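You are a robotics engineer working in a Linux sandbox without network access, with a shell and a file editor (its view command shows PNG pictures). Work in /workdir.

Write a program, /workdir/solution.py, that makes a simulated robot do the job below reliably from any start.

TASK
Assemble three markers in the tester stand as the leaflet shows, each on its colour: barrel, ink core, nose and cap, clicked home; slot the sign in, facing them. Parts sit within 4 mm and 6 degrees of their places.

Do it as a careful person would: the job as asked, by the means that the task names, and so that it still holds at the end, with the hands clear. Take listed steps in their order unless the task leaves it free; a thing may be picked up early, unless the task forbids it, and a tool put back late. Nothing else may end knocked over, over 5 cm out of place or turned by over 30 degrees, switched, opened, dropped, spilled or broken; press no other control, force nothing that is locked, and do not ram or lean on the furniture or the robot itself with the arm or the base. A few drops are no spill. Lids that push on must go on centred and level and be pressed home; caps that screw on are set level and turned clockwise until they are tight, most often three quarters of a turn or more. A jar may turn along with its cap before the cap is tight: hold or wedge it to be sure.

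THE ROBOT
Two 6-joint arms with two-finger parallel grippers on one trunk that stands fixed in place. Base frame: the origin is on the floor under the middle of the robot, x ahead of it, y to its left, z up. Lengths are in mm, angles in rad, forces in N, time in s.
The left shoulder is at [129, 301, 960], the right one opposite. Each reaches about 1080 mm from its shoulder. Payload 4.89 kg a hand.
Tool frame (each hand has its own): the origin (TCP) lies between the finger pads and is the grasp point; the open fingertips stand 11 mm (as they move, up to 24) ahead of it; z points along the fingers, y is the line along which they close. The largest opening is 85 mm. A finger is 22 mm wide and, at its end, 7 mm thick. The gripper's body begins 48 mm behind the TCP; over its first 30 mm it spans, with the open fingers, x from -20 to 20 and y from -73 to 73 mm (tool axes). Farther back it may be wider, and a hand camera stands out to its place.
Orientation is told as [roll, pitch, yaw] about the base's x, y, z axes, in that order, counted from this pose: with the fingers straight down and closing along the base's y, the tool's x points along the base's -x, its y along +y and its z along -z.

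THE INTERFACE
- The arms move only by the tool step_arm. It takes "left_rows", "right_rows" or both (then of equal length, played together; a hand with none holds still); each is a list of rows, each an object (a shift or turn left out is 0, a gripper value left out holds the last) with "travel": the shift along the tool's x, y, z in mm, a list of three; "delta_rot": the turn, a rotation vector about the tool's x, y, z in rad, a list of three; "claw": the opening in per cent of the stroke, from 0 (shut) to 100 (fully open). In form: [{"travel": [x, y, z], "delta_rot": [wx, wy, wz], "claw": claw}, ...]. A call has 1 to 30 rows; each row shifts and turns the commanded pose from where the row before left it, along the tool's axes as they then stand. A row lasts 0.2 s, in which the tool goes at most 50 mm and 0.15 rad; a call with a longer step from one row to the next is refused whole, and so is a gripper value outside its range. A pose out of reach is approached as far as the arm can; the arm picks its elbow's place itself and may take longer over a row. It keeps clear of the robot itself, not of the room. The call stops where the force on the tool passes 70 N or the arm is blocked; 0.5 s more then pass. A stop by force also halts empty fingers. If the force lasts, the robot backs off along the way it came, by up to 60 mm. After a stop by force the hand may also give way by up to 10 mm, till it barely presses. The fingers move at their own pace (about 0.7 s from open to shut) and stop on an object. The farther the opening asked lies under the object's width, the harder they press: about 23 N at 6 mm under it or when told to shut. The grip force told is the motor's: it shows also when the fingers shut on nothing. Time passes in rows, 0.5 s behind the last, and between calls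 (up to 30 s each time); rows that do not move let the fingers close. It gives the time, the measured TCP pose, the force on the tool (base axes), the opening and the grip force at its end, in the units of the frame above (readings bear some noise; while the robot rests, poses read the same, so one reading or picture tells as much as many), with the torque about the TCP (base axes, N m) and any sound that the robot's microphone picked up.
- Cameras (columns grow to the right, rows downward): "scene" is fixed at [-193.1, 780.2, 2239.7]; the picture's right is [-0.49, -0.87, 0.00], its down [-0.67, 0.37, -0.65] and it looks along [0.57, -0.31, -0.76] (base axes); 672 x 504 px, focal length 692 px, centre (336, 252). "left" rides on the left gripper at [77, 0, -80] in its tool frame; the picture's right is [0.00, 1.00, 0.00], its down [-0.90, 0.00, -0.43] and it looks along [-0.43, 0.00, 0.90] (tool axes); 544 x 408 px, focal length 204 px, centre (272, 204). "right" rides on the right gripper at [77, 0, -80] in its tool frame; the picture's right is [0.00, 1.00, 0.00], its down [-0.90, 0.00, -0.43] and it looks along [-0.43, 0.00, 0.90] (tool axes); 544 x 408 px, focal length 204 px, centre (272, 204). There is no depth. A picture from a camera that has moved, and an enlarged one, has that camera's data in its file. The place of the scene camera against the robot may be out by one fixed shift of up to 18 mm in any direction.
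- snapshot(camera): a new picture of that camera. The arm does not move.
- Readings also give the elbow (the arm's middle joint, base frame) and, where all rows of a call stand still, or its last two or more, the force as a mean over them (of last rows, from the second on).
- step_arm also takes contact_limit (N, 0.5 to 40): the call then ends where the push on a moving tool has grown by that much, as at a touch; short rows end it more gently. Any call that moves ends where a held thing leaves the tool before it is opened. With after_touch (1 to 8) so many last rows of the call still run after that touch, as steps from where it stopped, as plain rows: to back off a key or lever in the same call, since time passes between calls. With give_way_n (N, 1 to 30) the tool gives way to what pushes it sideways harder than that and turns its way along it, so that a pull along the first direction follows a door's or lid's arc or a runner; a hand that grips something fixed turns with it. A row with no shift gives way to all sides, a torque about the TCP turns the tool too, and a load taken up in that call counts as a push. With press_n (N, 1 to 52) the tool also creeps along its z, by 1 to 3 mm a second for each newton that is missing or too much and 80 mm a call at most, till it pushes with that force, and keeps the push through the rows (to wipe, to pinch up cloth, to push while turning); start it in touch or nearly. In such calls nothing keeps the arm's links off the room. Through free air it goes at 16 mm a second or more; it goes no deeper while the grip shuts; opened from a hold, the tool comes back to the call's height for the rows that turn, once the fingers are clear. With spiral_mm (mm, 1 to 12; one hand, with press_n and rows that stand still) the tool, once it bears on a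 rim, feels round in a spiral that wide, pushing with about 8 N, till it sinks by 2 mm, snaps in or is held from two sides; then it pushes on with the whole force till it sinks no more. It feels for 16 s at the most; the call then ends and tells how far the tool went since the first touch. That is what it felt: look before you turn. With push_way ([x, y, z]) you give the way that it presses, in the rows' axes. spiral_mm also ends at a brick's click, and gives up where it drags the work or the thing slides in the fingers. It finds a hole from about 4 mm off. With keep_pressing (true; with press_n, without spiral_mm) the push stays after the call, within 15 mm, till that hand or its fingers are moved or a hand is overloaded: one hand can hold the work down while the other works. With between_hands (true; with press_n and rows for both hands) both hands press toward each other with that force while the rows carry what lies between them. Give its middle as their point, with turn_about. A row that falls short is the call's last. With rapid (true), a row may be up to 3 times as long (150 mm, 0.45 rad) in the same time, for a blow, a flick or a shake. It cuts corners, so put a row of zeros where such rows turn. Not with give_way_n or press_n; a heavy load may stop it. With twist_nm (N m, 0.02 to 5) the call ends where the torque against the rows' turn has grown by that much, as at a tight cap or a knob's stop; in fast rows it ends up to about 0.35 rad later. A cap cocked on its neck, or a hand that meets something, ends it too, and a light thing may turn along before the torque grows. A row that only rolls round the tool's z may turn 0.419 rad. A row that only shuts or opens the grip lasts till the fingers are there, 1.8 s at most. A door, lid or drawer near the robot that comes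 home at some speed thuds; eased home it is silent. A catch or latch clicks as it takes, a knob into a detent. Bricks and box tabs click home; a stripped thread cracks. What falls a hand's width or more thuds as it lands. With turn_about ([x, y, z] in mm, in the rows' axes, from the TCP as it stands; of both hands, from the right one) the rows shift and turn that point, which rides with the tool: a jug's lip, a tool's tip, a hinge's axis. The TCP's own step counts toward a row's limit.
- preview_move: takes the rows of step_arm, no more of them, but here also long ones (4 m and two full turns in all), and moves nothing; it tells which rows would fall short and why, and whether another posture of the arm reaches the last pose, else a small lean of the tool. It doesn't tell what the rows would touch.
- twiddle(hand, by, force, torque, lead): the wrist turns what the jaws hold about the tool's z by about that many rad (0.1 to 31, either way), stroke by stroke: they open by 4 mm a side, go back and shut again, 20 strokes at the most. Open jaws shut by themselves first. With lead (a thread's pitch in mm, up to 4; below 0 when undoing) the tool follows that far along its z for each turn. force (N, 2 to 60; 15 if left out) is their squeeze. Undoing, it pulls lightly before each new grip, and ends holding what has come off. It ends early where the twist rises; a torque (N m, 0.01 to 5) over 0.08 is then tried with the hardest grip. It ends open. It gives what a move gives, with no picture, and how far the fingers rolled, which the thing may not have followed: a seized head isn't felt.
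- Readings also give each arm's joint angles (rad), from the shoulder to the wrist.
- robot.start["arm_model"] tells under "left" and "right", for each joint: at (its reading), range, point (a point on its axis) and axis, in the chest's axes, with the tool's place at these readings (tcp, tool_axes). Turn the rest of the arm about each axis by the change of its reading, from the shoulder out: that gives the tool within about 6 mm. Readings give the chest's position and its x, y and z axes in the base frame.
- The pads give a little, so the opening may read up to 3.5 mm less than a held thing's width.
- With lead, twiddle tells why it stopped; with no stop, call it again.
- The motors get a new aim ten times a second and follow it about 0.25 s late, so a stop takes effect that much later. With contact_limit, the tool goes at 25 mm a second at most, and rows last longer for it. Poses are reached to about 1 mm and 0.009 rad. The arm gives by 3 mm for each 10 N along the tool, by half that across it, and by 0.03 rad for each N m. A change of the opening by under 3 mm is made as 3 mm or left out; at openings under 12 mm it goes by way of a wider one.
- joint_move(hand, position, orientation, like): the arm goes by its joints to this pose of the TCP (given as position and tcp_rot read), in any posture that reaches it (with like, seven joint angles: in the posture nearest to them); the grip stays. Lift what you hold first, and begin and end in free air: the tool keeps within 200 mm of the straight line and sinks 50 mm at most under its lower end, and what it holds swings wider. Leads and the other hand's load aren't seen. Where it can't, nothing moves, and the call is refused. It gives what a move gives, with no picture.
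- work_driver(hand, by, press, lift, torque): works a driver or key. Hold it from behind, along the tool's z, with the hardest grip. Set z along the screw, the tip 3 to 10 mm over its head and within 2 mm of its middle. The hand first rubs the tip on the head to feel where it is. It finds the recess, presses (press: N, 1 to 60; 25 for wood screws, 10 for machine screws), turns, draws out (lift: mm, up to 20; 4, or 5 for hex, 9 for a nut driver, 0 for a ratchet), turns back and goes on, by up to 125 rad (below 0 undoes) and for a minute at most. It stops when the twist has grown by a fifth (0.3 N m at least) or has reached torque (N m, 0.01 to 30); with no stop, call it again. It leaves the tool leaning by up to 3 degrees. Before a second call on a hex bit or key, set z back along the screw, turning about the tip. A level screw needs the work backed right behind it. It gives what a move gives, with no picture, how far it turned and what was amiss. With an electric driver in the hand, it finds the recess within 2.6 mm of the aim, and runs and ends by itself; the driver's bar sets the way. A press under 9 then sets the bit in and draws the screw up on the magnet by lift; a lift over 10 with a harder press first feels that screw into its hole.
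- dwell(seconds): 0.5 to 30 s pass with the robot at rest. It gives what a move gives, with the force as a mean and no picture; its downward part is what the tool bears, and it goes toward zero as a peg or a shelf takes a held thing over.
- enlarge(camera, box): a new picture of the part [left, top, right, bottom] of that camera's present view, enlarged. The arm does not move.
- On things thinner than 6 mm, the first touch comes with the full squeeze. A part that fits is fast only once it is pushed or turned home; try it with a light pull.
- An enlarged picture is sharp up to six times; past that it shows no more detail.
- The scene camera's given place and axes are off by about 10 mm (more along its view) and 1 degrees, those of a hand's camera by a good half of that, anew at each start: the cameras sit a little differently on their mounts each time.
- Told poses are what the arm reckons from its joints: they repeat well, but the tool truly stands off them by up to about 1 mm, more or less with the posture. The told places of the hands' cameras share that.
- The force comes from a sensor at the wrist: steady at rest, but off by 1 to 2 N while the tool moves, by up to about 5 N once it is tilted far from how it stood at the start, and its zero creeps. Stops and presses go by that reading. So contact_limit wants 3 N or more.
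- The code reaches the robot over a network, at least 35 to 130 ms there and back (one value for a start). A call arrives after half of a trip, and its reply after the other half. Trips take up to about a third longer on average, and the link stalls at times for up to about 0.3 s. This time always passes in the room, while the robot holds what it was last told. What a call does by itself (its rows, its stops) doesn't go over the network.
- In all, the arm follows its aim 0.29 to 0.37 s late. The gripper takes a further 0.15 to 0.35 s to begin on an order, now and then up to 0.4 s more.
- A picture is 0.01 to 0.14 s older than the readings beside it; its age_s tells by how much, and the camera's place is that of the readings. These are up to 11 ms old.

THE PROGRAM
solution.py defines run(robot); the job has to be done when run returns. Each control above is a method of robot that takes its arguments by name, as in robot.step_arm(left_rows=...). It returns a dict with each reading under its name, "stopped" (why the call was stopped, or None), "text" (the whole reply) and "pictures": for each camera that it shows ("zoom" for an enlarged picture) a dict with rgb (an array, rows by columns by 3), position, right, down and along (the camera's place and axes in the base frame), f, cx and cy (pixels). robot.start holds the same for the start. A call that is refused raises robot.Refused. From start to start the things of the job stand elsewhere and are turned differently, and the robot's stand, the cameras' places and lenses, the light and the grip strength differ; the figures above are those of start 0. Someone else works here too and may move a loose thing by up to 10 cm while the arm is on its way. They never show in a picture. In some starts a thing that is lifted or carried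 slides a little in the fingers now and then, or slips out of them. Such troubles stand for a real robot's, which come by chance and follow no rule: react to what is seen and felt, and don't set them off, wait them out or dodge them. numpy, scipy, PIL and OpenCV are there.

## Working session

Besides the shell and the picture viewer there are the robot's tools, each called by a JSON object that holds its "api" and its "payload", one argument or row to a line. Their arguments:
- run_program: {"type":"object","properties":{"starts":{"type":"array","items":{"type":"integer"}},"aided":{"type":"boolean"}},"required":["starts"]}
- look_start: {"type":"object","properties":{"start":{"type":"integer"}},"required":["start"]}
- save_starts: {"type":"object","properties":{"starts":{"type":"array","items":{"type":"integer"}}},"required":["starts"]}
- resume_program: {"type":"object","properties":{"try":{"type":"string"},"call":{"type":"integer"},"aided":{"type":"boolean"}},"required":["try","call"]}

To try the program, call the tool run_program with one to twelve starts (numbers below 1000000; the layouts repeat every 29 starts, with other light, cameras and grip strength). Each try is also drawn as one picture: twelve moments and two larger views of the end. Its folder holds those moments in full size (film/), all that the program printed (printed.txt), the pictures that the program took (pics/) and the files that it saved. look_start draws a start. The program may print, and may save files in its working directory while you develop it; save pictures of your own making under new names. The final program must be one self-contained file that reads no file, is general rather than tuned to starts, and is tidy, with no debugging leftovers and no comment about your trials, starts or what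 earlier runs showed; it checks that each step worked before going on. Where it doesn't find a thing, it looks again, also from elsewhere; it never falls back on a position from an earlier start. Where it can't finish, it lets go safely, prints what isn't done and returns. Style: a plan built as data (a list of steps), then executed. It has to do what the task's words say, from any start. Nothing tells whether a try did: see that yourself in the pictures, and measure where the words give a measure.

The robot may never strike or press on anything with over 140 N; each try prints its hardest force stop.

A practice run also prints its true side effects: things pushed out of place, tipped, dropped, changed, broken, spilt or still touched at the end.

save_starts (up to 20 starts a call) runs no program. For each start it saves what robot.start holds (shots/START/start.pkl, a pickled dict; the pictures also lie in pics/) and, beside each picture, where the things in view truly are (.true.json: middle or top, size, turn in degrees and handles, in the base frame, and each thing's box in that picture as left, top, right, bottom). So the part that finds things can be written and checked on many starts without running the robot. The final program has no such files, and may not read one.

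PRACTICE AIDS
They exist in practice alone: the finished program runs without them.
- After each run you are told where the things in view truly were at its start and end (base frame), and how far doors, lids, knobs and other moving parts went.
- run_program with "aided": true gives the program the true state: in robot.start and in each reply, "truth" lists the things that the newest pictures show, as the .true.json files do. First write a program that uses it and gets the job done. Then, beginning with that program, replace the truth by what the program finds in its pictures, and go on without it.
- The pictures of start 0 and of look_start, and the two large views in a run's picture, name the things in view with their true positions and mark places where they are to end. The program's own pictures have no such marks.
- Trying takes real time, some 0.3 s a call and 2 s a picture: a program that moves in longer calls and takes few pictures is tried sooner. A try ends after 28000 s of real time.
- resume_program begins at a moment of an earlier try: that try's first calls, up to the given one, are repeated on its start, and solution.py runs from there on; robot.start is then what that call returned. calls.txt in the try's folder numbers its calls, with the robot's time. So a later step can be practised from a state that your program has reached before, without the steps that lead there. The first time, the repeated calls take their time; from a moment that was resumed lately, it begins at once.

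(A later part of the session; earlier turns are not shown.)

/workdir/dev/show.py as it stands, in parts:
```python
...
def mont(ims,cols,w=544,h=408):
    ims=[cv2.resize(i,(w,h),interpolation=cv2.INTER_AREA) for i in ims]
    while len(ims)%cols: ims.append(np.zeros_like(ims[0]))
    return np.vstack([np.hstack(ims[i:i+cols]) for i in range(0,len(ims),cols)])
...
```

View /workdir/v/a.png

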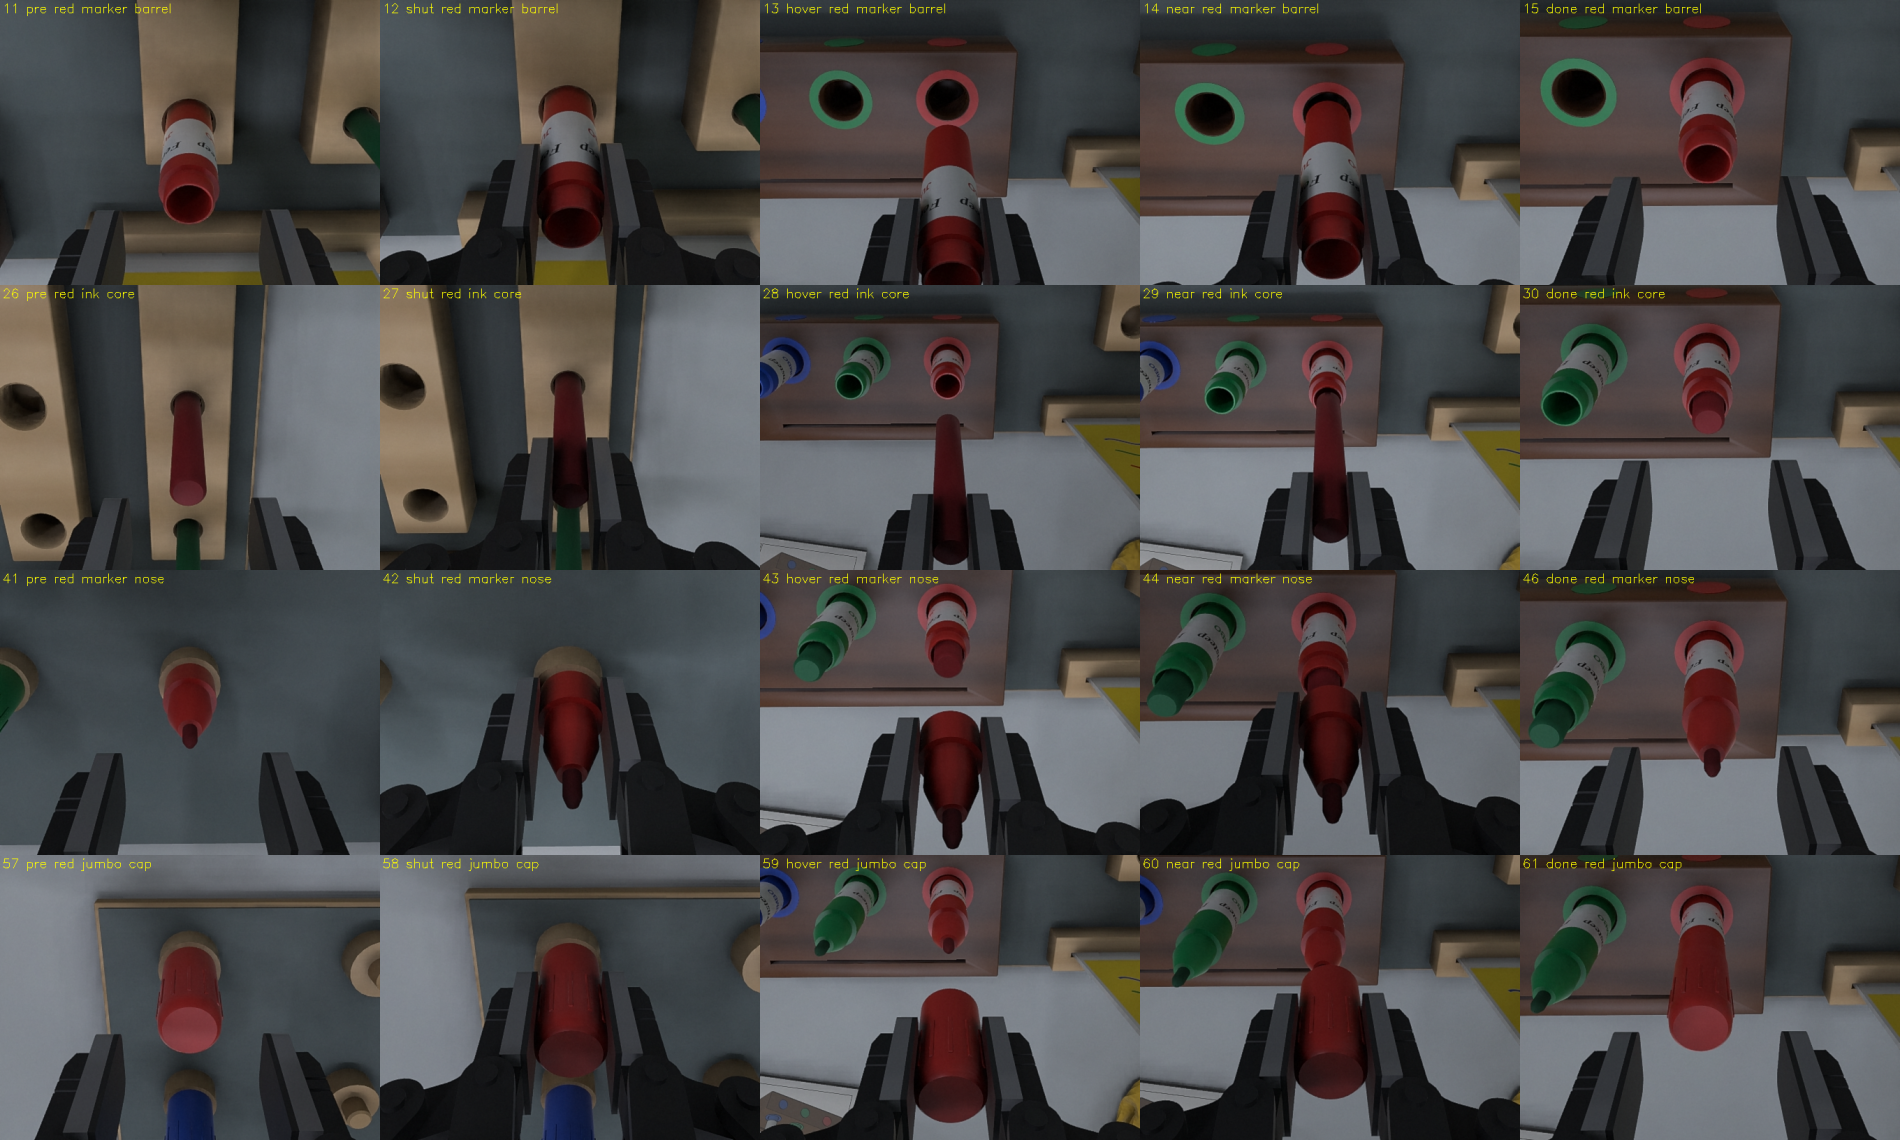

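```bash
cd /workdir && cat > dev/t1.py <<'E'
import pickle,glob,numpy as np,cv2,sys
sys.path.insert(0,'dev'); from show import mont
ims=[]
for f in sorted(glob.glob('runs/01[01]*/data.pkl')):
    D=pickle.load(open(f,'rb'))
    rgb=D[0]['pic']['rgb']; a=rgb.astype(np.float32)
    v=a.mean(2); m=(v>60)&(v<235)&((a.max(2)-a.min(2))<0.25*v)
    bal=np.median(a[m]/v[m][:,None],0); print(f,bal.round(3),np.percentile(v,[5,50,95]).round())
    ims.append(D[3]['pic']['rgb'])
cv2.imwrite('v/a.png',mont(ims,3,544,408)[...,::-1])
for s in range(29):
    st=pickle.load(open(f'shots/{s}/start.pkl','rb')); a=st['pictures']['left']['rgb'].astype(np.float32)
    v=a.mean(2); m=(v>40)&(v<235)&((a.max(2)-a.min(2))<0.25*v)
    print(s,np.median(a[m]/v[m][:,None],0).round(2),np.percentile(v,[50,95]).round(),st['left_position'],st['chest position'],st['pictures']['left']['f'])
print(st.keys()); print(st['arm_model']['left'])
E
python dev/t1.py
```

```text
runs/010_start1/data.pkl [0.946 1.006 1.048] [ 19. 100. 161.]
runs/010_start5/data.pkl [0.91  1.003 1.082] [ 15.  91. 144.]
runs/010_start8/data.pkl [0.921 1.009 1.071] [ 21. 106. 165.]
runs/011_start10/data.pkl [0.897 1.01  1.085] [ 17.  85. 139.]
runs/011_start2/data.pkl [0.922 1.016 1.06 ] [ 13.  94. 143.]
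runs/011_start4/data.pkl [0.93  1.01  1.059] [ 17.  93. 142.]
runs/011_start6/data.pkl [0.922 1.011 1.066] [ 19.  93. 153.]
runs/011_start7/data.pkl [0.953 1.011 1.035] [ 13.  76. 129.]
runs/011_start9/data.pkl [0.958 1.    1.04 ] [ 18.  88. 136.]
0 [0.93 0.99 1.07] [116. 165.] [431.8, 481.7, 1025.3] [-0.1, 0.1, 960.1] 204.3
1 [0.97 1.01 1.02] [113. 168.] [376.6, 459.1, 1013.4] [0.1, 0.0, 959.9] 204.3
2 [0.93 1.02 1.05] [ 89. 133.] [479.4, 524.4, 1029.6] [0.0, 0.0, 960.1] 204.3
3 [0.97 1.02 1.01] [ 83. 131.] [471.1, 486.2, 1053.7] [0.1, 0.0, 960.0] 204.3
4 [0.94 1.01 1.04] [103. 149.] [461.3, 496.1, 1038.6] [-0.0, -0.1, 960.0] 204.3
5 [0.91 1.01 1.08] [ 90. 136.] [599.1, 502.9, 1010.7] [0.0, -0.1, 960.1] 204.3
6 [0.93 1.01 1.05] [ 94. 143.] [421.1, 513.5, 1064.2] [0.1, 0.0, 960.0] 204.3
7 [0.97 1.01 1.02] [ 78. 131.] [435.8, 428.8, 1041.5] [-0.1, 0.1, 960.0] 204.3
8 [0.93 1.01 1.05] [103. 157.] [414.9, 427.9, 1101.2] [0.1, -0.1, 959.9] 204.3
9 [0.96 1.   1.03] [ 96. 139.] [554.9, 568.9, 1072.6] [-0.0, -0.0, 960.1] 204.3
10 [0.9  1.01 1.08] [ 80. 124.] [525.3, 539.4, 1048.7] [0.1, -0.0, 960.0] 204.3
11 [0.95 1.04 1.01] [115. 187.] [382.1, 521.6, 1076.0] [0.0, -0.1, 959.9] 204.3
12 [0.99 1.   1.01] [ 87. 128.] [502.8, 506.4, 1008.5] [-0.1, -0.1, 959.8] 204.3
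13 [0.98 1.   1.02] [114. 173.] [465.3, 441.3, 1023.5] [0.0, 0.1, 960.0] 204.3
14 [0.97 1.01 1.02] [116. 174.] [541.1, 549.3, 1107.2] [0.1, -0.0, 960.0] 204.3
15 [0.93 1.   1.06] [ 82. 129.] [504.1, 547.1, 1005.2] [0.2, -0.1, 959.9] 204.3
16 [0.95 1.01 1.04] [102. 168.] [461.0, 422.6, 1089.1] [0.0, -0.1, 960.0] 204.3
17 [0.95 1.   1.05] [ 88. 137.] [440.9, 433.6, 1079.2] [0.1, 0.0, 959.9] 204.3
18 [0.95 1.02 1.02] [ 88. 141.] [560.0, 531.9, 1050.8] [-0.0, -0.0, 960.0] 204.3
19 [0.92 1.01 1.06] [ 96. 148.] [509.3, 541.1, 1056.4] [-0.1, -0.0, 960.0] 204.3
20 [0.94 1.01 1.05] [ 94. 137.] [471.0, 395.4, 1066.9] [-0.1, -0.1, 959.9] 204.3
21 [0.94 1.02 1.03] [110. 160.] [489.7, 390.5, 1105.1] [0.1, 0.2, 960.2] 204.3
22 [1.   1.01 0.98] [ 71. 115.] [534.2, 482.1, 1013.0] [0.1, -0.1, 959.9] 204.3
23 [0.96 1.01 1.03] [101. 153.] [508.6, 418.8, 1032.6] [-0.0, -0.0, 959.9] 204.3
24 [0.95 1.02 1.02] [ 86. 133.] [530.3, 559.4, 1018.2] [-0.0, 0.1, 959.8] 204.3
25 [0.98 1.02 1.  ] [102. 149.] [399.2, 531.1, 1091.2] [-0.2, 0.0, 959.9] 204.3
26 [0.92 1.02 1.06] [ 76. 125.] [520.1, 523.3, 1009.4] [-0.1, 0.0, 960.1] 204.3
27 [0.95 1.01 1.04] [ 86. 125.] [522.0, 548.8, 1064.4] [0.0, -0.1, 960.1] 204.3
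28 [0.94 1.03 1.03] [ 87. 128.] [466.3, 415.2, 1080.1] [0.1, 0.0, 959.9] 204.3
dict_keys(['stopped', 'text', 'time_s', 'left_position', 'left_tcp_rot', 'left_wrist_force', 'left_moment', 'left_grip_width', 'left_grip_force', 'left_joint angles', 'left_elbow', 'right_position', 'right_tcp_rot', 'right_wrist_force', 'right_moment', 'right_grip_width', 'right_grip_force', 'right_joint angles', 'right_elbow', 'chest position', 'chest axes', 'pictures', 'arm_model'])
{'at': [-0.32358, -0.25011, 0.0, 1.94831, 1.69838, 1.57115, -0.32341], 'range': [[-2.96706, 2.96706], [-1.65806, 1.95477], [0.0, 0.0], [0.03491, 2.86234], [-1.15192, 4.76475], [-2.96706, 2.96706], [-3.05433, 3.05433]], 'point': [[60.0, 420.0, 0.0], [103.9, 289.2, 0.0], [103.9, 289.2, 0.0], [-37.5, 379.9, 411.8], [331.1, 503.5, 362.0], [371.5, 383.1, 362.0], [466.3, 415.0, 262.1]], 'axis': [[0.0, 0.0, -1.0], [-0.318, 0.9481, 0.0], [0.0, 0.0, 0.0], [-0.318, 0.9481, 0.0], [0.318, -0.9481, 0.0], [0.9481, 0.318, 0.0004], [-0.0003, -0.0004, 1.0]], 'slides': [False, False, False, False, False, False, False], 'tcp': [466.4, 415.0, 120.0], 'tool_axes': [[-1.0, -0.0002, -0.0003], [-0.0002, 1.0, 0.0004], [0.0003, 0.0004, -1.0]]}
```

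View /workdir/v/a.png

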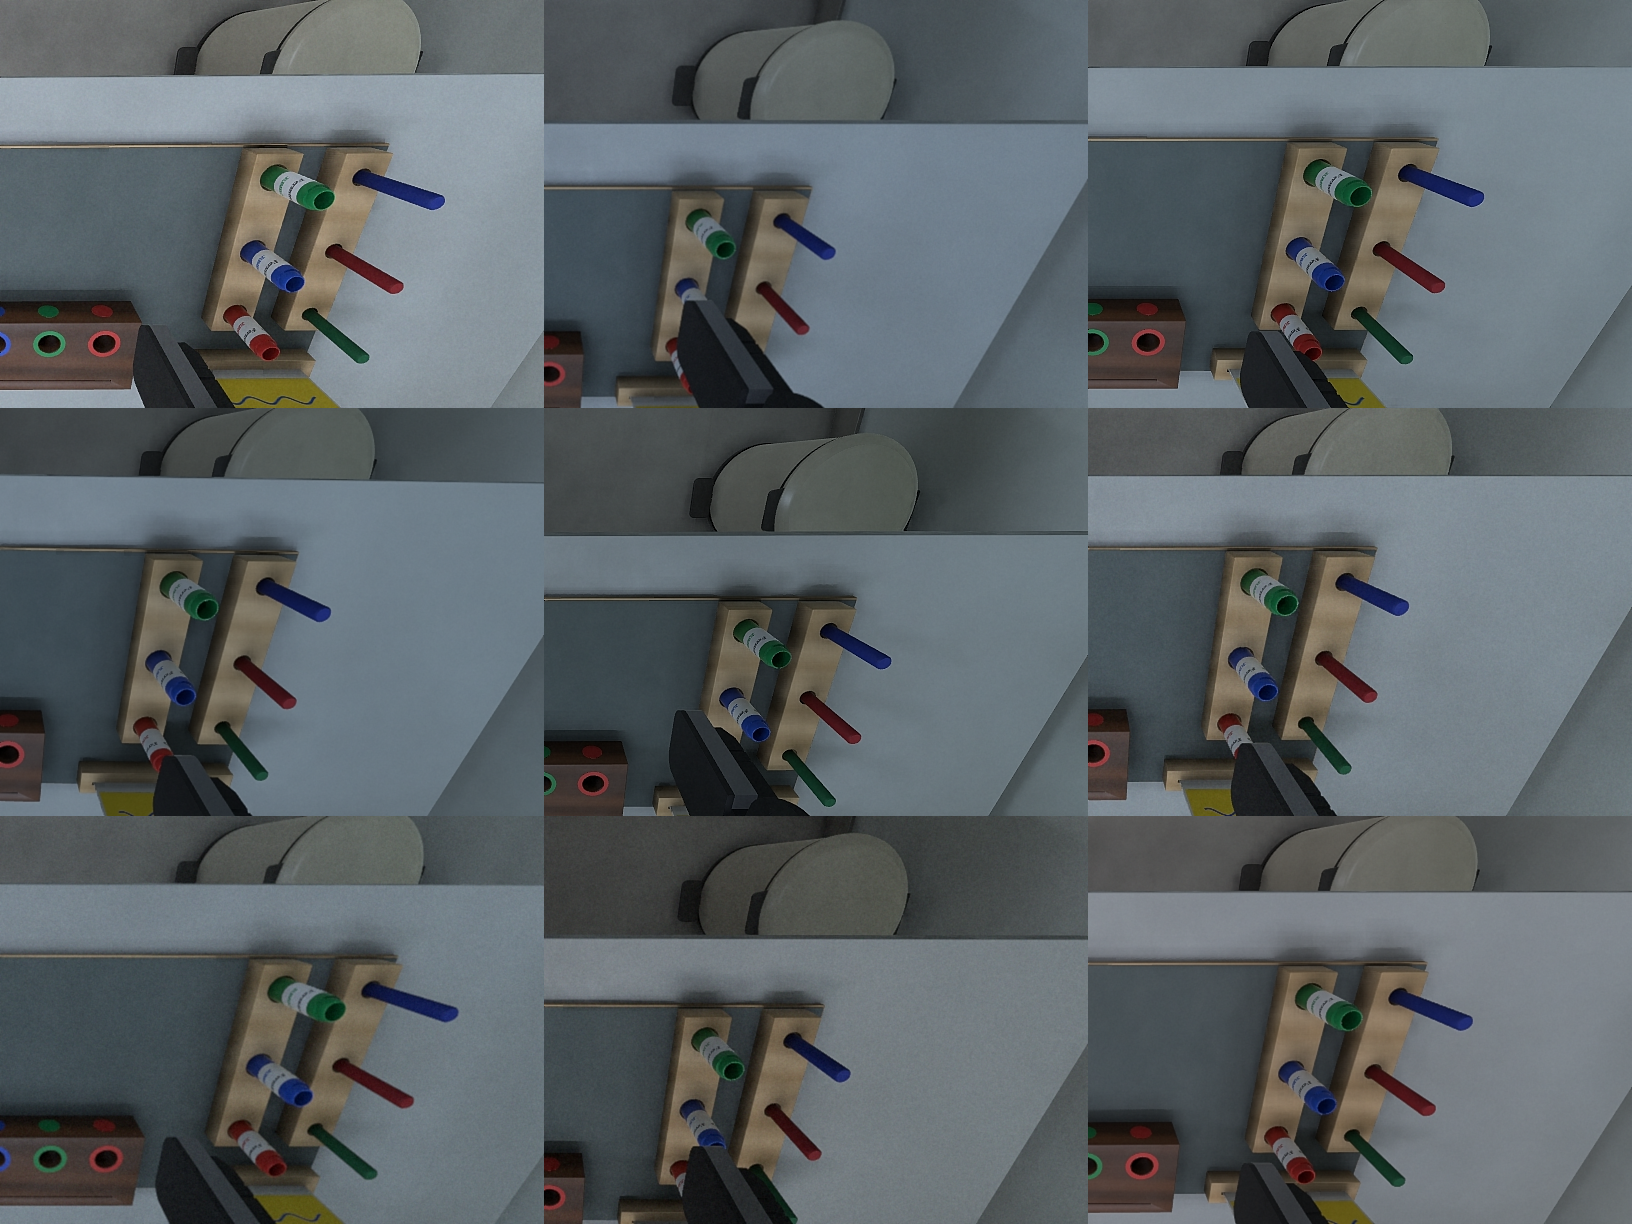

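```bash
cd /workdir && cat > dev/t2.py <<'E'
import pickle,glob,numpy as np,cv2,sys
sys.path.insert(0,'dev'); from show import mont
def bal(rgb):
    a=rgb.astype(np.float32); v=a.mean(2); m=(v>50)&(v<235)&((a.max(2)-a.min(2))<0.3*v)
    return np.median(a[m]/v[m][:,None],0)
def tint(a,c):
    r,g,b=a[...,0],a[...,1],a[...,2]
    if c==0: return (r-g-0.8*np.abs(g-b))/(r+10)
    if c==1: return (g-np.maximum(r,0.7*b+0.3*r))/(g+10)
    if c==2: return (b-g*0.75-r*0.25)/(b+10)
ims=[]
for f in sys.argv[1:]:
    D=pickle.load(open(f,'rb')); w=bal(D[0]['pic']['rgb'])
    sel=[2]+[[i for i,d in enumerate(D) if d['tag']==t and d['name']==n][0] for t,n in [('hover','red ink core'),('hover','green marker nose'),('pre','red marker nose'),('hover','blue ink core'),('pre','red ink core')]]
    for i in sel:
        a=cv2.GaussianBlur(D[i]['pic']['rgb'].astype(np.float32),(0,0),0.8)/w
        t=np.dstack([tint(a,c) for c in range(3)])
        q=np.where(t>0.4,255,np.where(t>0.3,190,np.where(t>0.2,130,np.where(t>0.12,60,0)))).astype('uint8')
        ims.append(q)
cv2.imwrite('v/a.png',mont(ims,3,544,408)[...,::-1])
E
python dev/t2.py runs/011_start7/data.pkl runs/011_start10/data.pkl
```

```text
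Traceback (most recent call last):
  File "/workdir/dev/t2.py", line 14, in <module>
    sel=[2]+[[i for i,d in enumerate(D) if d['tag']==t and d['name']==n][0] for t,n in [('hover','red ink core'),('hover','green marker nose'),('pre','red marker nose'),('hover','blue ink core'),('pre','red ink core')]]
             ~~~~~~~~~~~~~~~~~~~~~~~~~~~~~~~~~~~~~~~~~~~~~~~~~~~~~~~~~~~^^^
IndexError: list index out of range
```

View /workdir/v/a.png

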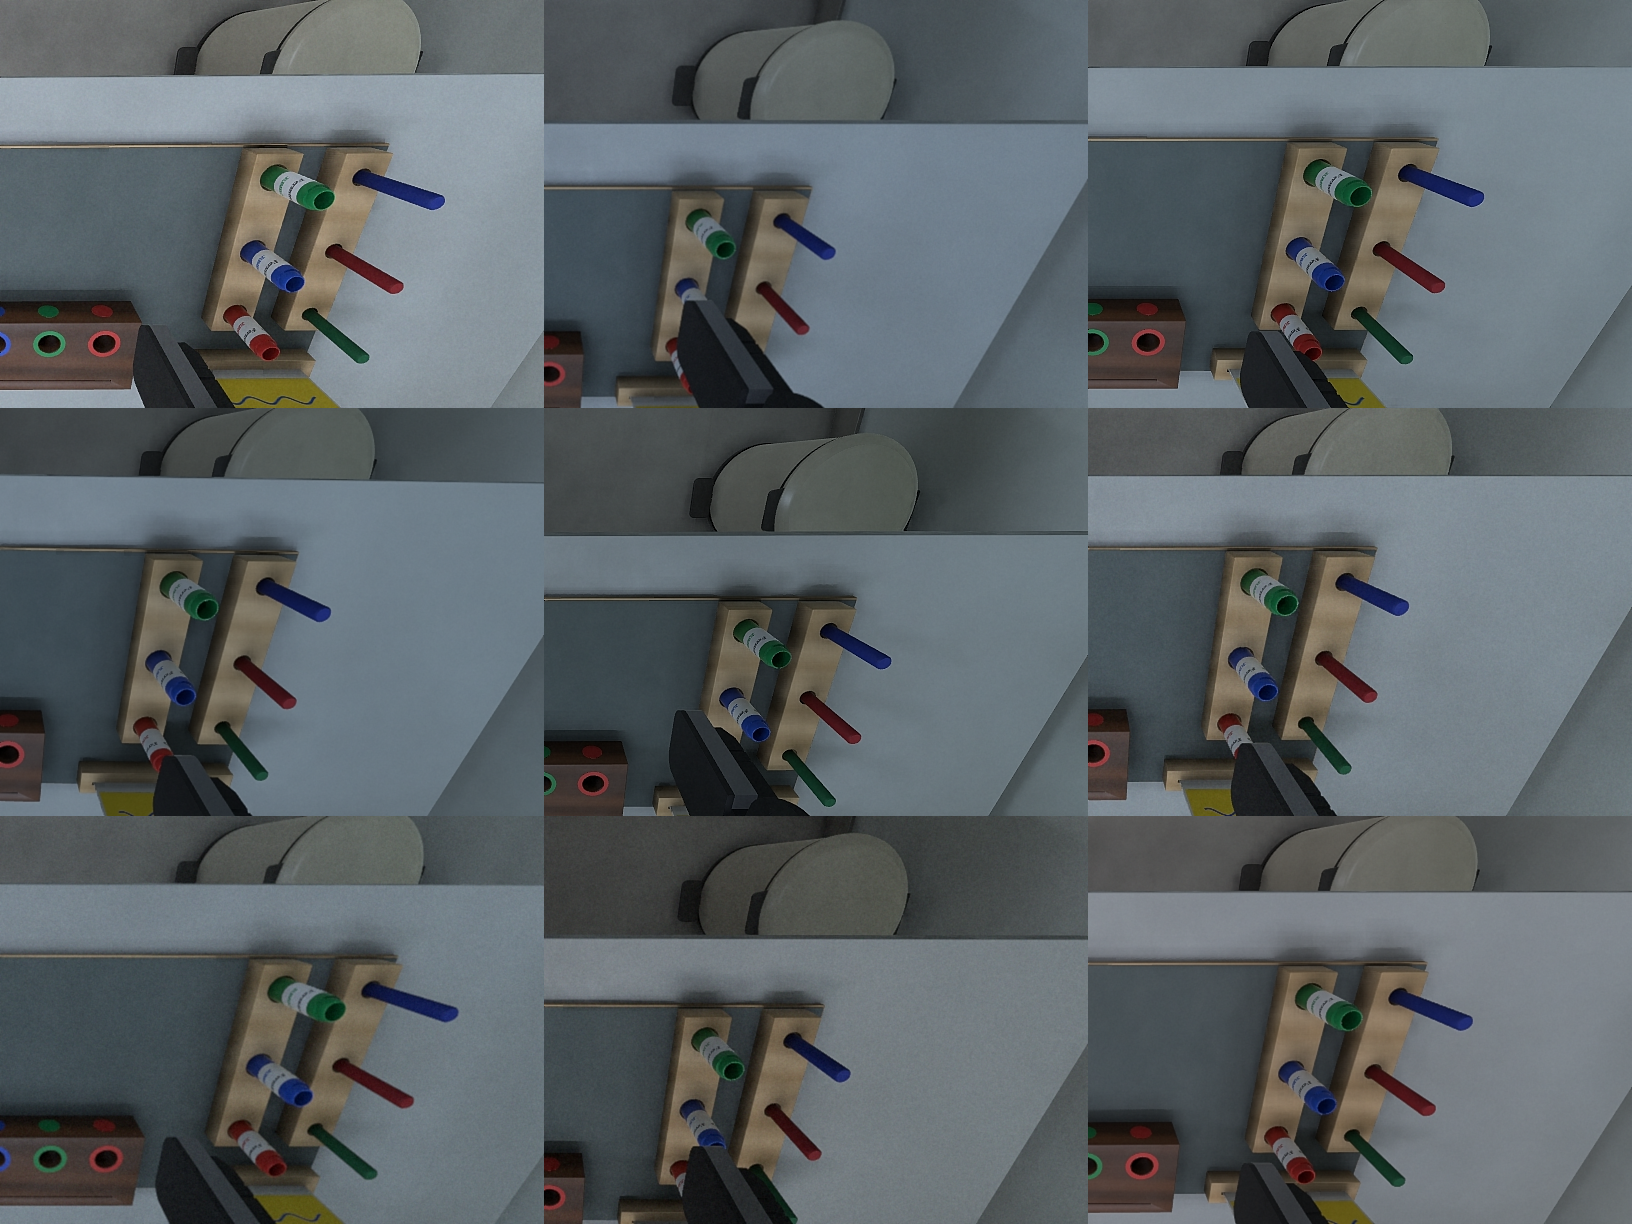

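```bash
cd /workdir && python -c "
import pickle,glob
for f in sorted(glob.glob('runs/01[01]*/data.pkl')): print(f,len(pickle.load(open(f,'rb'))))
"; python dev/t2.py runs/011_start7/data.pkl runs/010_start5/data.pkl
```

```text
runs/010_start1/data.pkl 78
runs/010_start5/data.pkl 85
runs/010_start8/data.pkl 83
runs/011_start10/data.pkl 28
runs/011_start2/data.pkl 80
runs/011_start4/data.pkl 26
runs/011_start6/data.pkl 95
runs/011_start7/data.pkl 98
runs/011_start9/data.pkl 81
```

View /workdir/v/a.png

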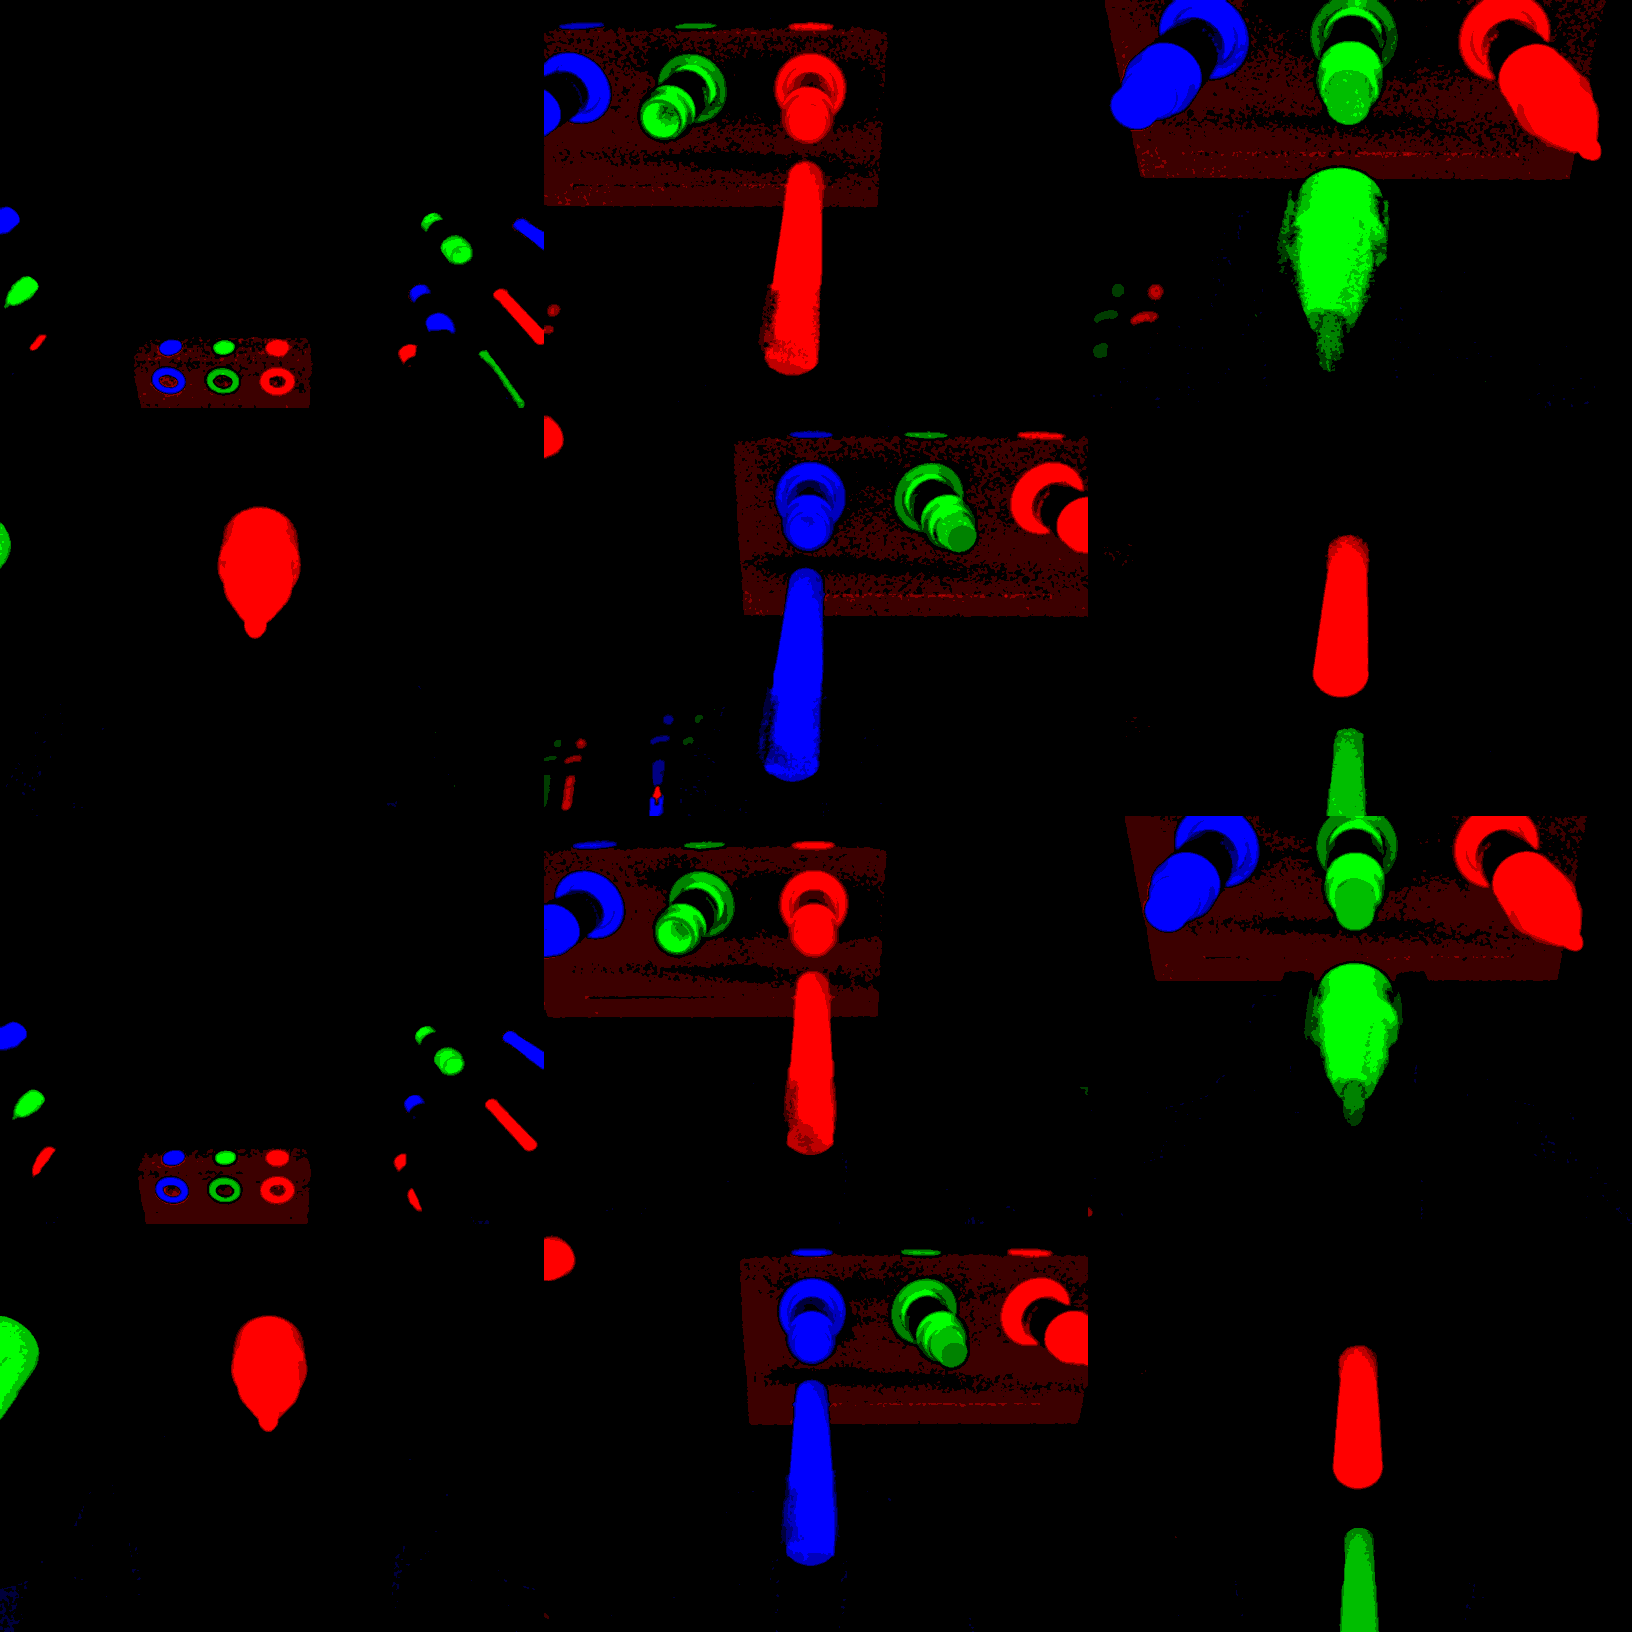

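```bash
mkdir -p /workdir/src && cd /workdir && cat > src/a_kit.py <<'E'
"""Assemble three markers in the tester stand and slot the sign in behind them.

The left hand does the work, guided by its own camera, the wrist force and the
microphone. Lengths are in mm, angles in rad and forces in N.
"""
from collections import namedtuple

import cv2
import numpy as np
from scipy.ndimage import gaussian_filter1d, map_coordinates
from scipy.optimize import least_squares
from scipy.spatial.transform import Rotation

# ------------------------------------------------------------------ the kit

COLOURS = ('red', 'green', 'blue')

# A round thing is a list of convex sections, each an outline of (height, radius).
Section = namedtuple('Section', 'outline coloured', defaults=(True,))

# Heights within a part count from its foot, the others from the stand's top.
#   stored: the foot in the rack or on the peg      hidden: what the rack covers
#   grip: where the tool point holds it             entry: where the foot meets its place
#   seat: where the foot ends                       click: the push that snaps it home
Part = namedtuple('Part', 'name shape length width stored hidden grip entry seat click')

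BARREL = Part('barrel',
              [Section([(0, 10.5), (39, 10.5)]), Section([(39, 10.55), (70, 10.55)], False),
               Section([(70, 10.5), (78, 10.5)]), Section([(78, 8.5), (86, 8.5)])],
              length=86, width=21, stored=-40, hidden=19, grip=82, entry=0, seat=-30, click=0)
CORE = Part('ink core',
            [Section([(0, 4.7), (1.5, 6.2), (92.5, 6.2), (94, 4.7)])],
            length=94, width=12.4, stored=-40, hidden=19, grip=100, entry=56, seat=-26, click=0)
NOSE = Part('nose',
            [Section([(0, 10.5), (14, 10.5)]), Section([(14, 8.2), (24, 8.2), (34, 4.1)]),
             Section([(34, 2.5), (41, 2.5), (44, 1)])],
            length=44, width=21, stored=-32, hidden=0, grip=27, entry=68, seat=48, click=22)
CAP = Part('cap',
           [Section([(0, 11), (36, 11), (40.5, 10.3), (42, 9)])],
           length=42, width=22.2, stored=-32, hidden=0, grip=40, entry=92, seat=62, click=20)
PARTS = (BARREL, CORE, NOSE, CAP)

RING_OUTER, RING_INNER, RING_PITCH = 17.1, 12.05, 58
RING = [Section([(0, RING_OUTER)]), Section([(0.01, RING_INNER)], False)]

X, Y, UP = np.eye(3)
Pose = namedtuple('Pose', 'foot axis')


def cut(shape, low):
    """What is left of a shape above a height."""
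    return [Section([(max(h, low), r) for h, r in outline], coloured)
            for outline, coloured in shape if outline[-1][0] > low]


def station(parts):
    """The shape of one place in the stand with these parts in it."""
    return RING + cut([Section([(h + part.seat, r) for h, r in outline], coloured)
                       for part in parts for outline, coloured in part.shape], 0.02)


def unit(vector):
    return vector / np.linalg.norm(vector)


def turned(rotation_vector):
    return Rotation.from_rotvec(rotation_vector).as_matrix()


E
cat > src/b_vision.py <<'E'
# ------------------------------------------------------------------ seeing

TINT_LEVEL = {'red': 0.3, 'green': 0.17, 'blue': 0.25, 'yellow': 0.45}
CIRCLE = np.exp(2j * np.pi * np.arange(48) / 48)


def white_balance(rgb):
    """The colour cast of a picture, from its grey surfaces."""
    rgb = rgb.astype(np.float32)
    level = rgb.mean(2)
    grey = (level > 40) & (level < 235) & (np.ptp(rgb, axis=2) < 0.3 * level)
    return np.median(rgb[grey] / level[grey][:, None], axis=0) if grey.any() else np.ones(3)


class View:
    """A picture with the place and the axes (right, down, along) of its camera."""

    def __init__(self, rgb, eye, axes, focal, centre):
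        self.rgb, self.eye, self.axes, self.focal, self.centre = rgb, eye, axes, focal, centre
        self.size = rgb.shape[:2]
        self.cache = {}

    def moved(self, shift, turn):
        """The same picture with its camera shifted and turned in the camera's own axes."""
        return View(self.rgb, self.eye + self.axes @ shift, self.axes @ turned(turn),
                    self.focal, self.centre)

    def project(self, points):
        local = (points - self.eye) @ self.axes
        return self.centre + self.focal * local[..., :2] / np.maximum(local[..., 2:], 1)

    def at_height(self, pixels, height):
        """Where the rays through these pixels meet a level plane."""
        flat = (np.asarray(pixels) - self.centre) / self.focal
        rays = np.concatenate([flat, np.ones_like(flat[..., :1])], -1) @ self.axes.T
        return self.eye + rays * (height - self.eye[2]) / np.minimum(rays[..., 2:], -0.05)

    def pixels_per_mm(self, point):
        return self.focal / max((point - self.eye) @ self.axes[:, 2], 1)

    def within(self, pixels, margin=0):
        return ((pixels >= margin) & (pixels <= np.array(self.size[::-1]) - 1 - margin)).all(-1)

    def tint(self, colour):
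        """How purely each pixel shows a colour: 0 for grey, near 1 for the colour alone."""
        if colour not in self.cache:
            r, g, b = np.moveaxis(self.rgb, 2, 0)
            self.cache[colour] = {
                'red': lambda: (r - g - 0.8 * np.abs(g - b)) / (r + 10),
                'green': lambda: (g - np.maximum(r, 0.7 * b + 0.3 * r)) / (g + 10),
                'blue': lambda: (b - 0.75 * g - 0.25 * r) / (b + 10),
                'yellow': lambda: (g - b - np.abs(r - 1.15 * g)) / (g + 10),
            }[colour]()
        return self.cache[colour]

    def patches(self, colour):
        """The connected patches of a colour: their label picture, areas and middles."""
        if (colour, 'patches') not in self.cache:
            mask = (self.tint(colour) > TINT_LEVEL[colour]).astype(np.uint8)
            mask = cv2.morphologyEx(mask, cv2.MORPH_OPEN, np.ones((2, 2), np.uint8))
            _, labels, stats, middles = cv2.connectedComponentsWithStats(mask)
            self.cache[colour, 'patches'] = labels, stats[:, cv2.CC_STAT_AREA], middles
        return self.cache[colour, 'patches']

    def edges(self, colour, pixels, normals, span):
        """How far along each normal the colour ends, and whether it was seen to end."""
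        steps = np.arange(-span - 2, span + 2.01, 0.5)
        spots = pixels[:, None] + steps[:, None] * normals[:, None]
        where = [spots[..., 1], spots[..., 0]]
        tint = map_coordinates(self.tint(colour), where, order=1, mode='nearest')
        rgb = np.stack([map_coordinates(self.rgb[..., i], where, order=1, mode='nearest')
                        for i in range(3)], -1)
        fall = np.maximum(-gaussian_filter1d(tint, 2.5, order=1, mode='nearest'), 0)
        strength = fall ** 2 * np.linalg.norm(np.gradient(rgb, axis=1), axis=2) ** 2
        peak = steps[strength.argmax(1)]
        weight = strength * (np.abs(steps - peak[:, None]) <= 1.5) + 1e-12
        offsets = (weight * steps).sum(1) / weight.sum(1)
        seen = (fall.max(1) > 0.012) & (np.abs(peak) <= span) & self.within(pixels, span / 2 + 2)
        return offsets, seen


def paint(view, shape, pose):
    """The mask of a shape's coloured surface, and the rim of each section in space."""
    side = unit(np.cross(pose.axis, np.eye(3)[np.abs(pose.axis).argmin()]))
    circle = np.outer(CIRCLE.real, side) + np.outer(CIRCLE.imag, np.cross(pose.axis, side))
    eye_height = (view.eye - pose.foot) @ pose.axis
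    mask, rims = np.zeros(view.size, np.uint8), []
    for outline, coloured in sorted(shape, key=lambda s: -abs(np.mean(s.outline, 0)[0] - eye_height)):
        points = pose.foot + np.vstack([h * pose.axis + r * circle for h, r in outline])
        pixels = np.clip(view.project(points), -2000, 2000).astype(np.float32)
        hull = cv2.convexHull(pixels, returnPoints=False)[:, 0]
        cv2.fillConvexPoly(mask, np.int32(np.round(pixels[hull] * 16)), int(coloured), shift=4)
        rims.append(points[hull])
    return mask, rims


def border(view, shape, pose):
    """Points in space at which a shape's colour ends, with outward normals in the picture."""
    mask, rims = paint(view, shape, pose)
    points, normals = [], []
    for rim in rims:
        rim = np.vstack([rim, rim[:1]])
        run = np.r_[0, np.cumsum(np.linalg.norm(np.diff(view.project(rim), axis=0), axis=1))]
        marks = np.arange(1, run[-1] - 1, 3.0)
        before, here, after = (np.stack([np.interp(marks + lead, run, c) for c in rim.T], 1)
                               for lead in (-1, 0, 1))
        tangents = view.project(after) - view.project(before)
        points.append(here)
        normals.append(tangents[:, ::-1] * [1, -1] / np.linalg.norm(tangents, axis=1)[:, None])
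    points, normals = np.vstack(points), np.vstack(normals)
    pixels = view.project(points)
    inner, outer = (map_coordinates(mask, (pixels + lead * normals).T[::-1], order=0).astype(int)
                    for lead in (-1.5, 1.5))
    keep = (inner != outer) & view.within(pixels, 3)
    return points[keep], (normals * (inner - outer)[:, None])[keep]


def overlap(view, colour, shape, pose):
    """How well a shape explains the colour patches that it touches, from 0 to 1."""
    mask, rims = paint(view, shape, pose)
    if view.within(view.project(np.vstack(rims))).mean() < 0.8:
        return 0.0
    labels, areas, _ = view.patches(colour)
    covered = np.bincount(labels[mask > 0], minlength=len(areas))
    return covered[1:].sum() / max(covered[0] + areas[1:][covered[1:] > 0].sum(), 1)


def refine(views, colour, shape, start, slack, heights=(-np.inf, np.inf), spans=(4, 2, 1), pivot=0):
    """Fit a shape's outline to the colour edges in the views.

    slack is the likely error of start: three shifts, then three turns about the point
    at the height pivot. Only the outline between the two heights counts. Returns the
    pose and the share of that outline which lies on an edge.
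    """
    centre = start.foot + pivot * start.axis
    slack = np.maximum(slack, 1e-5)
    change, share = np.zeros(6), 0.0
    pose = start
    for span in spans:
        slopes, gaps, total = [], [], 0
        for view in views:
            points, normals = border(view, shape, pose)
            height = (points - pose.foot) @ pose.axis
            keep = (height >= heights[0]) & (height <= heights[1])
            points, normals, total = points[keep], normals[keep], total + keep.sum()
            if not keep.any():
                continue
            scale, pixels = view.pixels_per_mm(centre), view.project(points)
            offsets, seen = view.edges(colour, pixels, normals, max(span * scale, 2))
            shift = np.stack([((view.project(points + e) - pixels) * normals).sum(1)
                              for e in np.eye(3)], 1) / scale
            slopes.append(np.c_[shift, np.cross(points - centre - change[:3], shift)][seen])
            gaps.append(offsets[seen] / scale)
        if sum(map(len, gaps)) < 10:
            return start, 0.0
        slopes, gaps, step = np.vstack(slopes), np.concatenate(gaps), np.zeros(6)
        for width in np.geomspace(span, span / 5, 6):
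            weight = 400 / len(gaps) / (1 + ((gaps - slopes @ step) / width) ** 2) ** 2
            step = np.linalg.solve((slopes.T * weight) @ slopes + np.diag(slack ** -2),
                                   (slopes.T * weight) @ gaps - change / slack ** 2)
        change += step
        axis = turned(change[3:]) @ start.axis
        pose = Pose(centre + change[:3] - pivot * axis, axis)
        share = (np.abs(gaps - slopes @ step) < 0.6).sum() / total
    return pose, share


def search(view, colour, shape, height, axes=(UP,)):
    """The poses of a shape, its foot at this height, that fit the view; the best first."""
    _, areas, middles = view.patches(colour)
    found = []
    for area, middle in zip(areas[1:], middles[1:]):
        if not 40 < area / view.pixels_per_mm(view.at_height(middle, height)) ** 2 < 5000:
            continue
        levels = [np.mean(s.outline, 0)[0] for s in shape if s.coloured]
        guesses = [Pose(view.at_height(middle, height + level * axis[2]) - level * axis, axis)
                   for axis in axes for level in levels]
        scores = [overlap(view, colour, shape, guess) for guess in guesses]
        for best in np.argsort(scores)[::-1][:2]:
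            if scores[best] > 0.3:
                pose, _ = refine([view], colour, shape, guesses[best], [10, 10, 0, 0, 0, 0.3],
                                 spans=(6, 4, 2), pivot=np.mean(levels))
                found.append((overlap(view, colour, shape, pose), pose))
    return sorted(found, key=lambda item: -item[0])


def solve_mount(views, rings):
    """The camera's error on its mount and the rings' places, from views of the empty stand.

    Returns the error (shift, then turn), the rings, and the scatter of their edges.
    """
    edges = []
    for view in views:
        for index, colour in enumerate(COLOURS):
            matches = search(view, colour, RING, rings[index][2])
            if matches and matches[0][0] > 0.5:
                pose, _ = refine([view], colour, RING, matches[0][1], [20, 20, 20, 0, 0, 0])
                points, normals = border(view, RING, pose)
                pixels = view.project(points)
                offsets, seen = view.edges(colour, pixels, normals, 3)
                outer = np.linalg.norm(points - pose.foot, axis=1) > (RING_OUTER + RING_INNER) / 2
                edges.append((view, index, (pixels + offsets[:, None] * normals)[seen], outer[seen]))
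    if len(edges) < 2 * len(views):
        return np.zeros(6), rings, np.inf
    middle = rings.mean(0)
    row = unit(rings[0] - rings[1])
    places = np.round((rings - middle) @ row / RING_PITCH) * RING_PITCH

    def rings_of(x):
        return middle + x[6:9] + np.outer(places, turned(UP * x[9]) @ row)

    def misfit(x):
        centres, parts = rings_of(x), []
        for view, index, pixels, outer in edges:
            points = view.moved(x[:3], x[3:6]).at_height(pixels, centres[index][2])
            radius = np.where(outer, RING_OUTER + x[10], RING_INNER + x[11])
            parts.append(np.linalg.norm(points - centres[index], axis=1) - radius)
        return np.concatenate(parts)

    fit = least_squares(misfit, np.zeros(12), loss='soft_l1', f_scale=0.2, x_scale='jac')
    return fit.x[:6], rings_of(fit.x), np.percentile(np.abs(fit.fun), 90)


E
cat > dev/off.py <<'E'
import pickle,glob,numpy as np,cv2,sys,time
sys.path.insert(0,'dev'); from show import mont
np.set_printoptions(precision=2, suppress=True, linewidth=170)
exec(open('src/a_kit.py').read()); exec(open('src/b_vision.py').read())
CAM=np.array([77.,0,-80])
KN={'marker barrel':BARREL,'ink core':CORE,'marker nose':NOSE,'jumbo cap':CAP}
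def mkview(d,w,off,x=np.zeros(6)):
    p=d['pic']; rgb=cv2.GaussianBlur(p['rgb'].astype(np.float32),(0,0),0.8)/w
    return View(rgb,p['position']-off,np.c_[p['right'],p['down'],p['along']],p['f'],np.array([p['cx'],p['cy']])-0.5).moved(x[:3],x[3:])
def load(f):
    D=pickle.load(open(f,'rb')); w=white_balance(D[0]['pic']['rgb']); off=D[0]['pic']['position']-D[0]['p']-D[0]['R']@CAM
    c=np.array(D[0]['truth']['tester stand']['centre'])+[-18,0,22]
    rings=np.array([c+[0,58,0],c,c-[0,58,0]])
    x,rings2,sc=solve_mount([mkview(d,w,off) for d in D if d['tag']=='cal'],rings)
    return D,w,off,x,rings2,sc,rings
def draw(view,shape,pose,im=None,col=(255,255,0)):
    im=np.clip(view.rgb*1.4,0,255).astype('uint8') if im is None else im
    pts,n=border(view,shape,pose)
    for u,v in view.project(pts): im[int(round(v)),int(round(u))]=col
    return im
if __name__=='__main__':
  for f in sorted(glob.glob('runs/01[01]*/data.pkl')):
    t=time.time(); D,w,off,x,r,sc,r0=load(f)
    print(f,'t',x[:3],'deg',np.degrees(x[3:]),'ring err',r[1]-r0[1],'yaw',(r[0]-r[2])[0].round(2),'off',off,'sc %.2f'%sc,'%.1fs'%(time.time()-t))
E
python dev/off.py
```

```text
runs/010_start1/data.pkl t [ -0.21  -0.4  -16.94] deg [ 0.27 -0.04  0.28] ring err [-1.66  0.24  3.83] yaw -0.49 off [ 1.06 -0.58 -3.25] sc 0.22 0.5s
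runs/010_start5/data.pkl t [ 0.69  8.43 -8.56] deg [0.11 0.3  0.  ] ring err [0.01 0.27 1.59] yaw -0.35 off [-0.14 -0.3  -1.85] sc 0.30 0.5s
runs/010_start8/data.pkl t [-1.91 -1.11 -2.83] deg [-0.34 -0.16 -0.04] ring err [-0.46  0.55  0.99] yaw -0.16 off [ 0.5 -0.7 -1.4] sc 0.22 0.4s
runs/011_start10/data.pkl t [-0.23 -2.99  3.96] deg [-0.28 -0.07 -0.64] ring err [-1.59  0.7   1.35] yaw 0.26 off [-0.3   0.75 -1.8 ] sc 0.24 0.4s
runs/011_start2/data.pkl t [  2.56   9.31 -12.27] deg [0.65 0.24 0.15] ring err [0.38 0.14 1.21] yaw 0.02 off [-0.6 -0.1 -2.2] sc 0.18 0.4s
runs/011_start4/data.pkl t [ 1.01 -1.76  2.81] deg [-0.24  0.47 -0.07] ring err [-1.48  1.09 -0.43] yaw -0.85 off [-0.36  0.45 -1.45] sc 0.29 0.4s
runs/011_start6/data.pkl t [-4.19  2.41 -1.59] deg [ 0.12  0.4  -0.06] ring err [-0.76 -0.33  0.32] yaw -0.25 off [-0.2  1.1 -2. ] sc 0.25 0.4s
runs/011_start7/data.pkl t [5.77 0.8  6.97] deg [-0.25 -0.45 -0.24] ring err [-2.3  -0.33  0.08] yaw 0.06 off [-0.82  0.6  -1.71] sc 0.30 0.5s
runs/011_start9/data.pkl t [-0.37 -3.76 -1.14] deg [0.34 0.41 0.32] ring err [-0.87 -0.24  0.34] yaw 0.43 off [ 0.5 -0.4 -1.2] sc 0.25 0.4s
```

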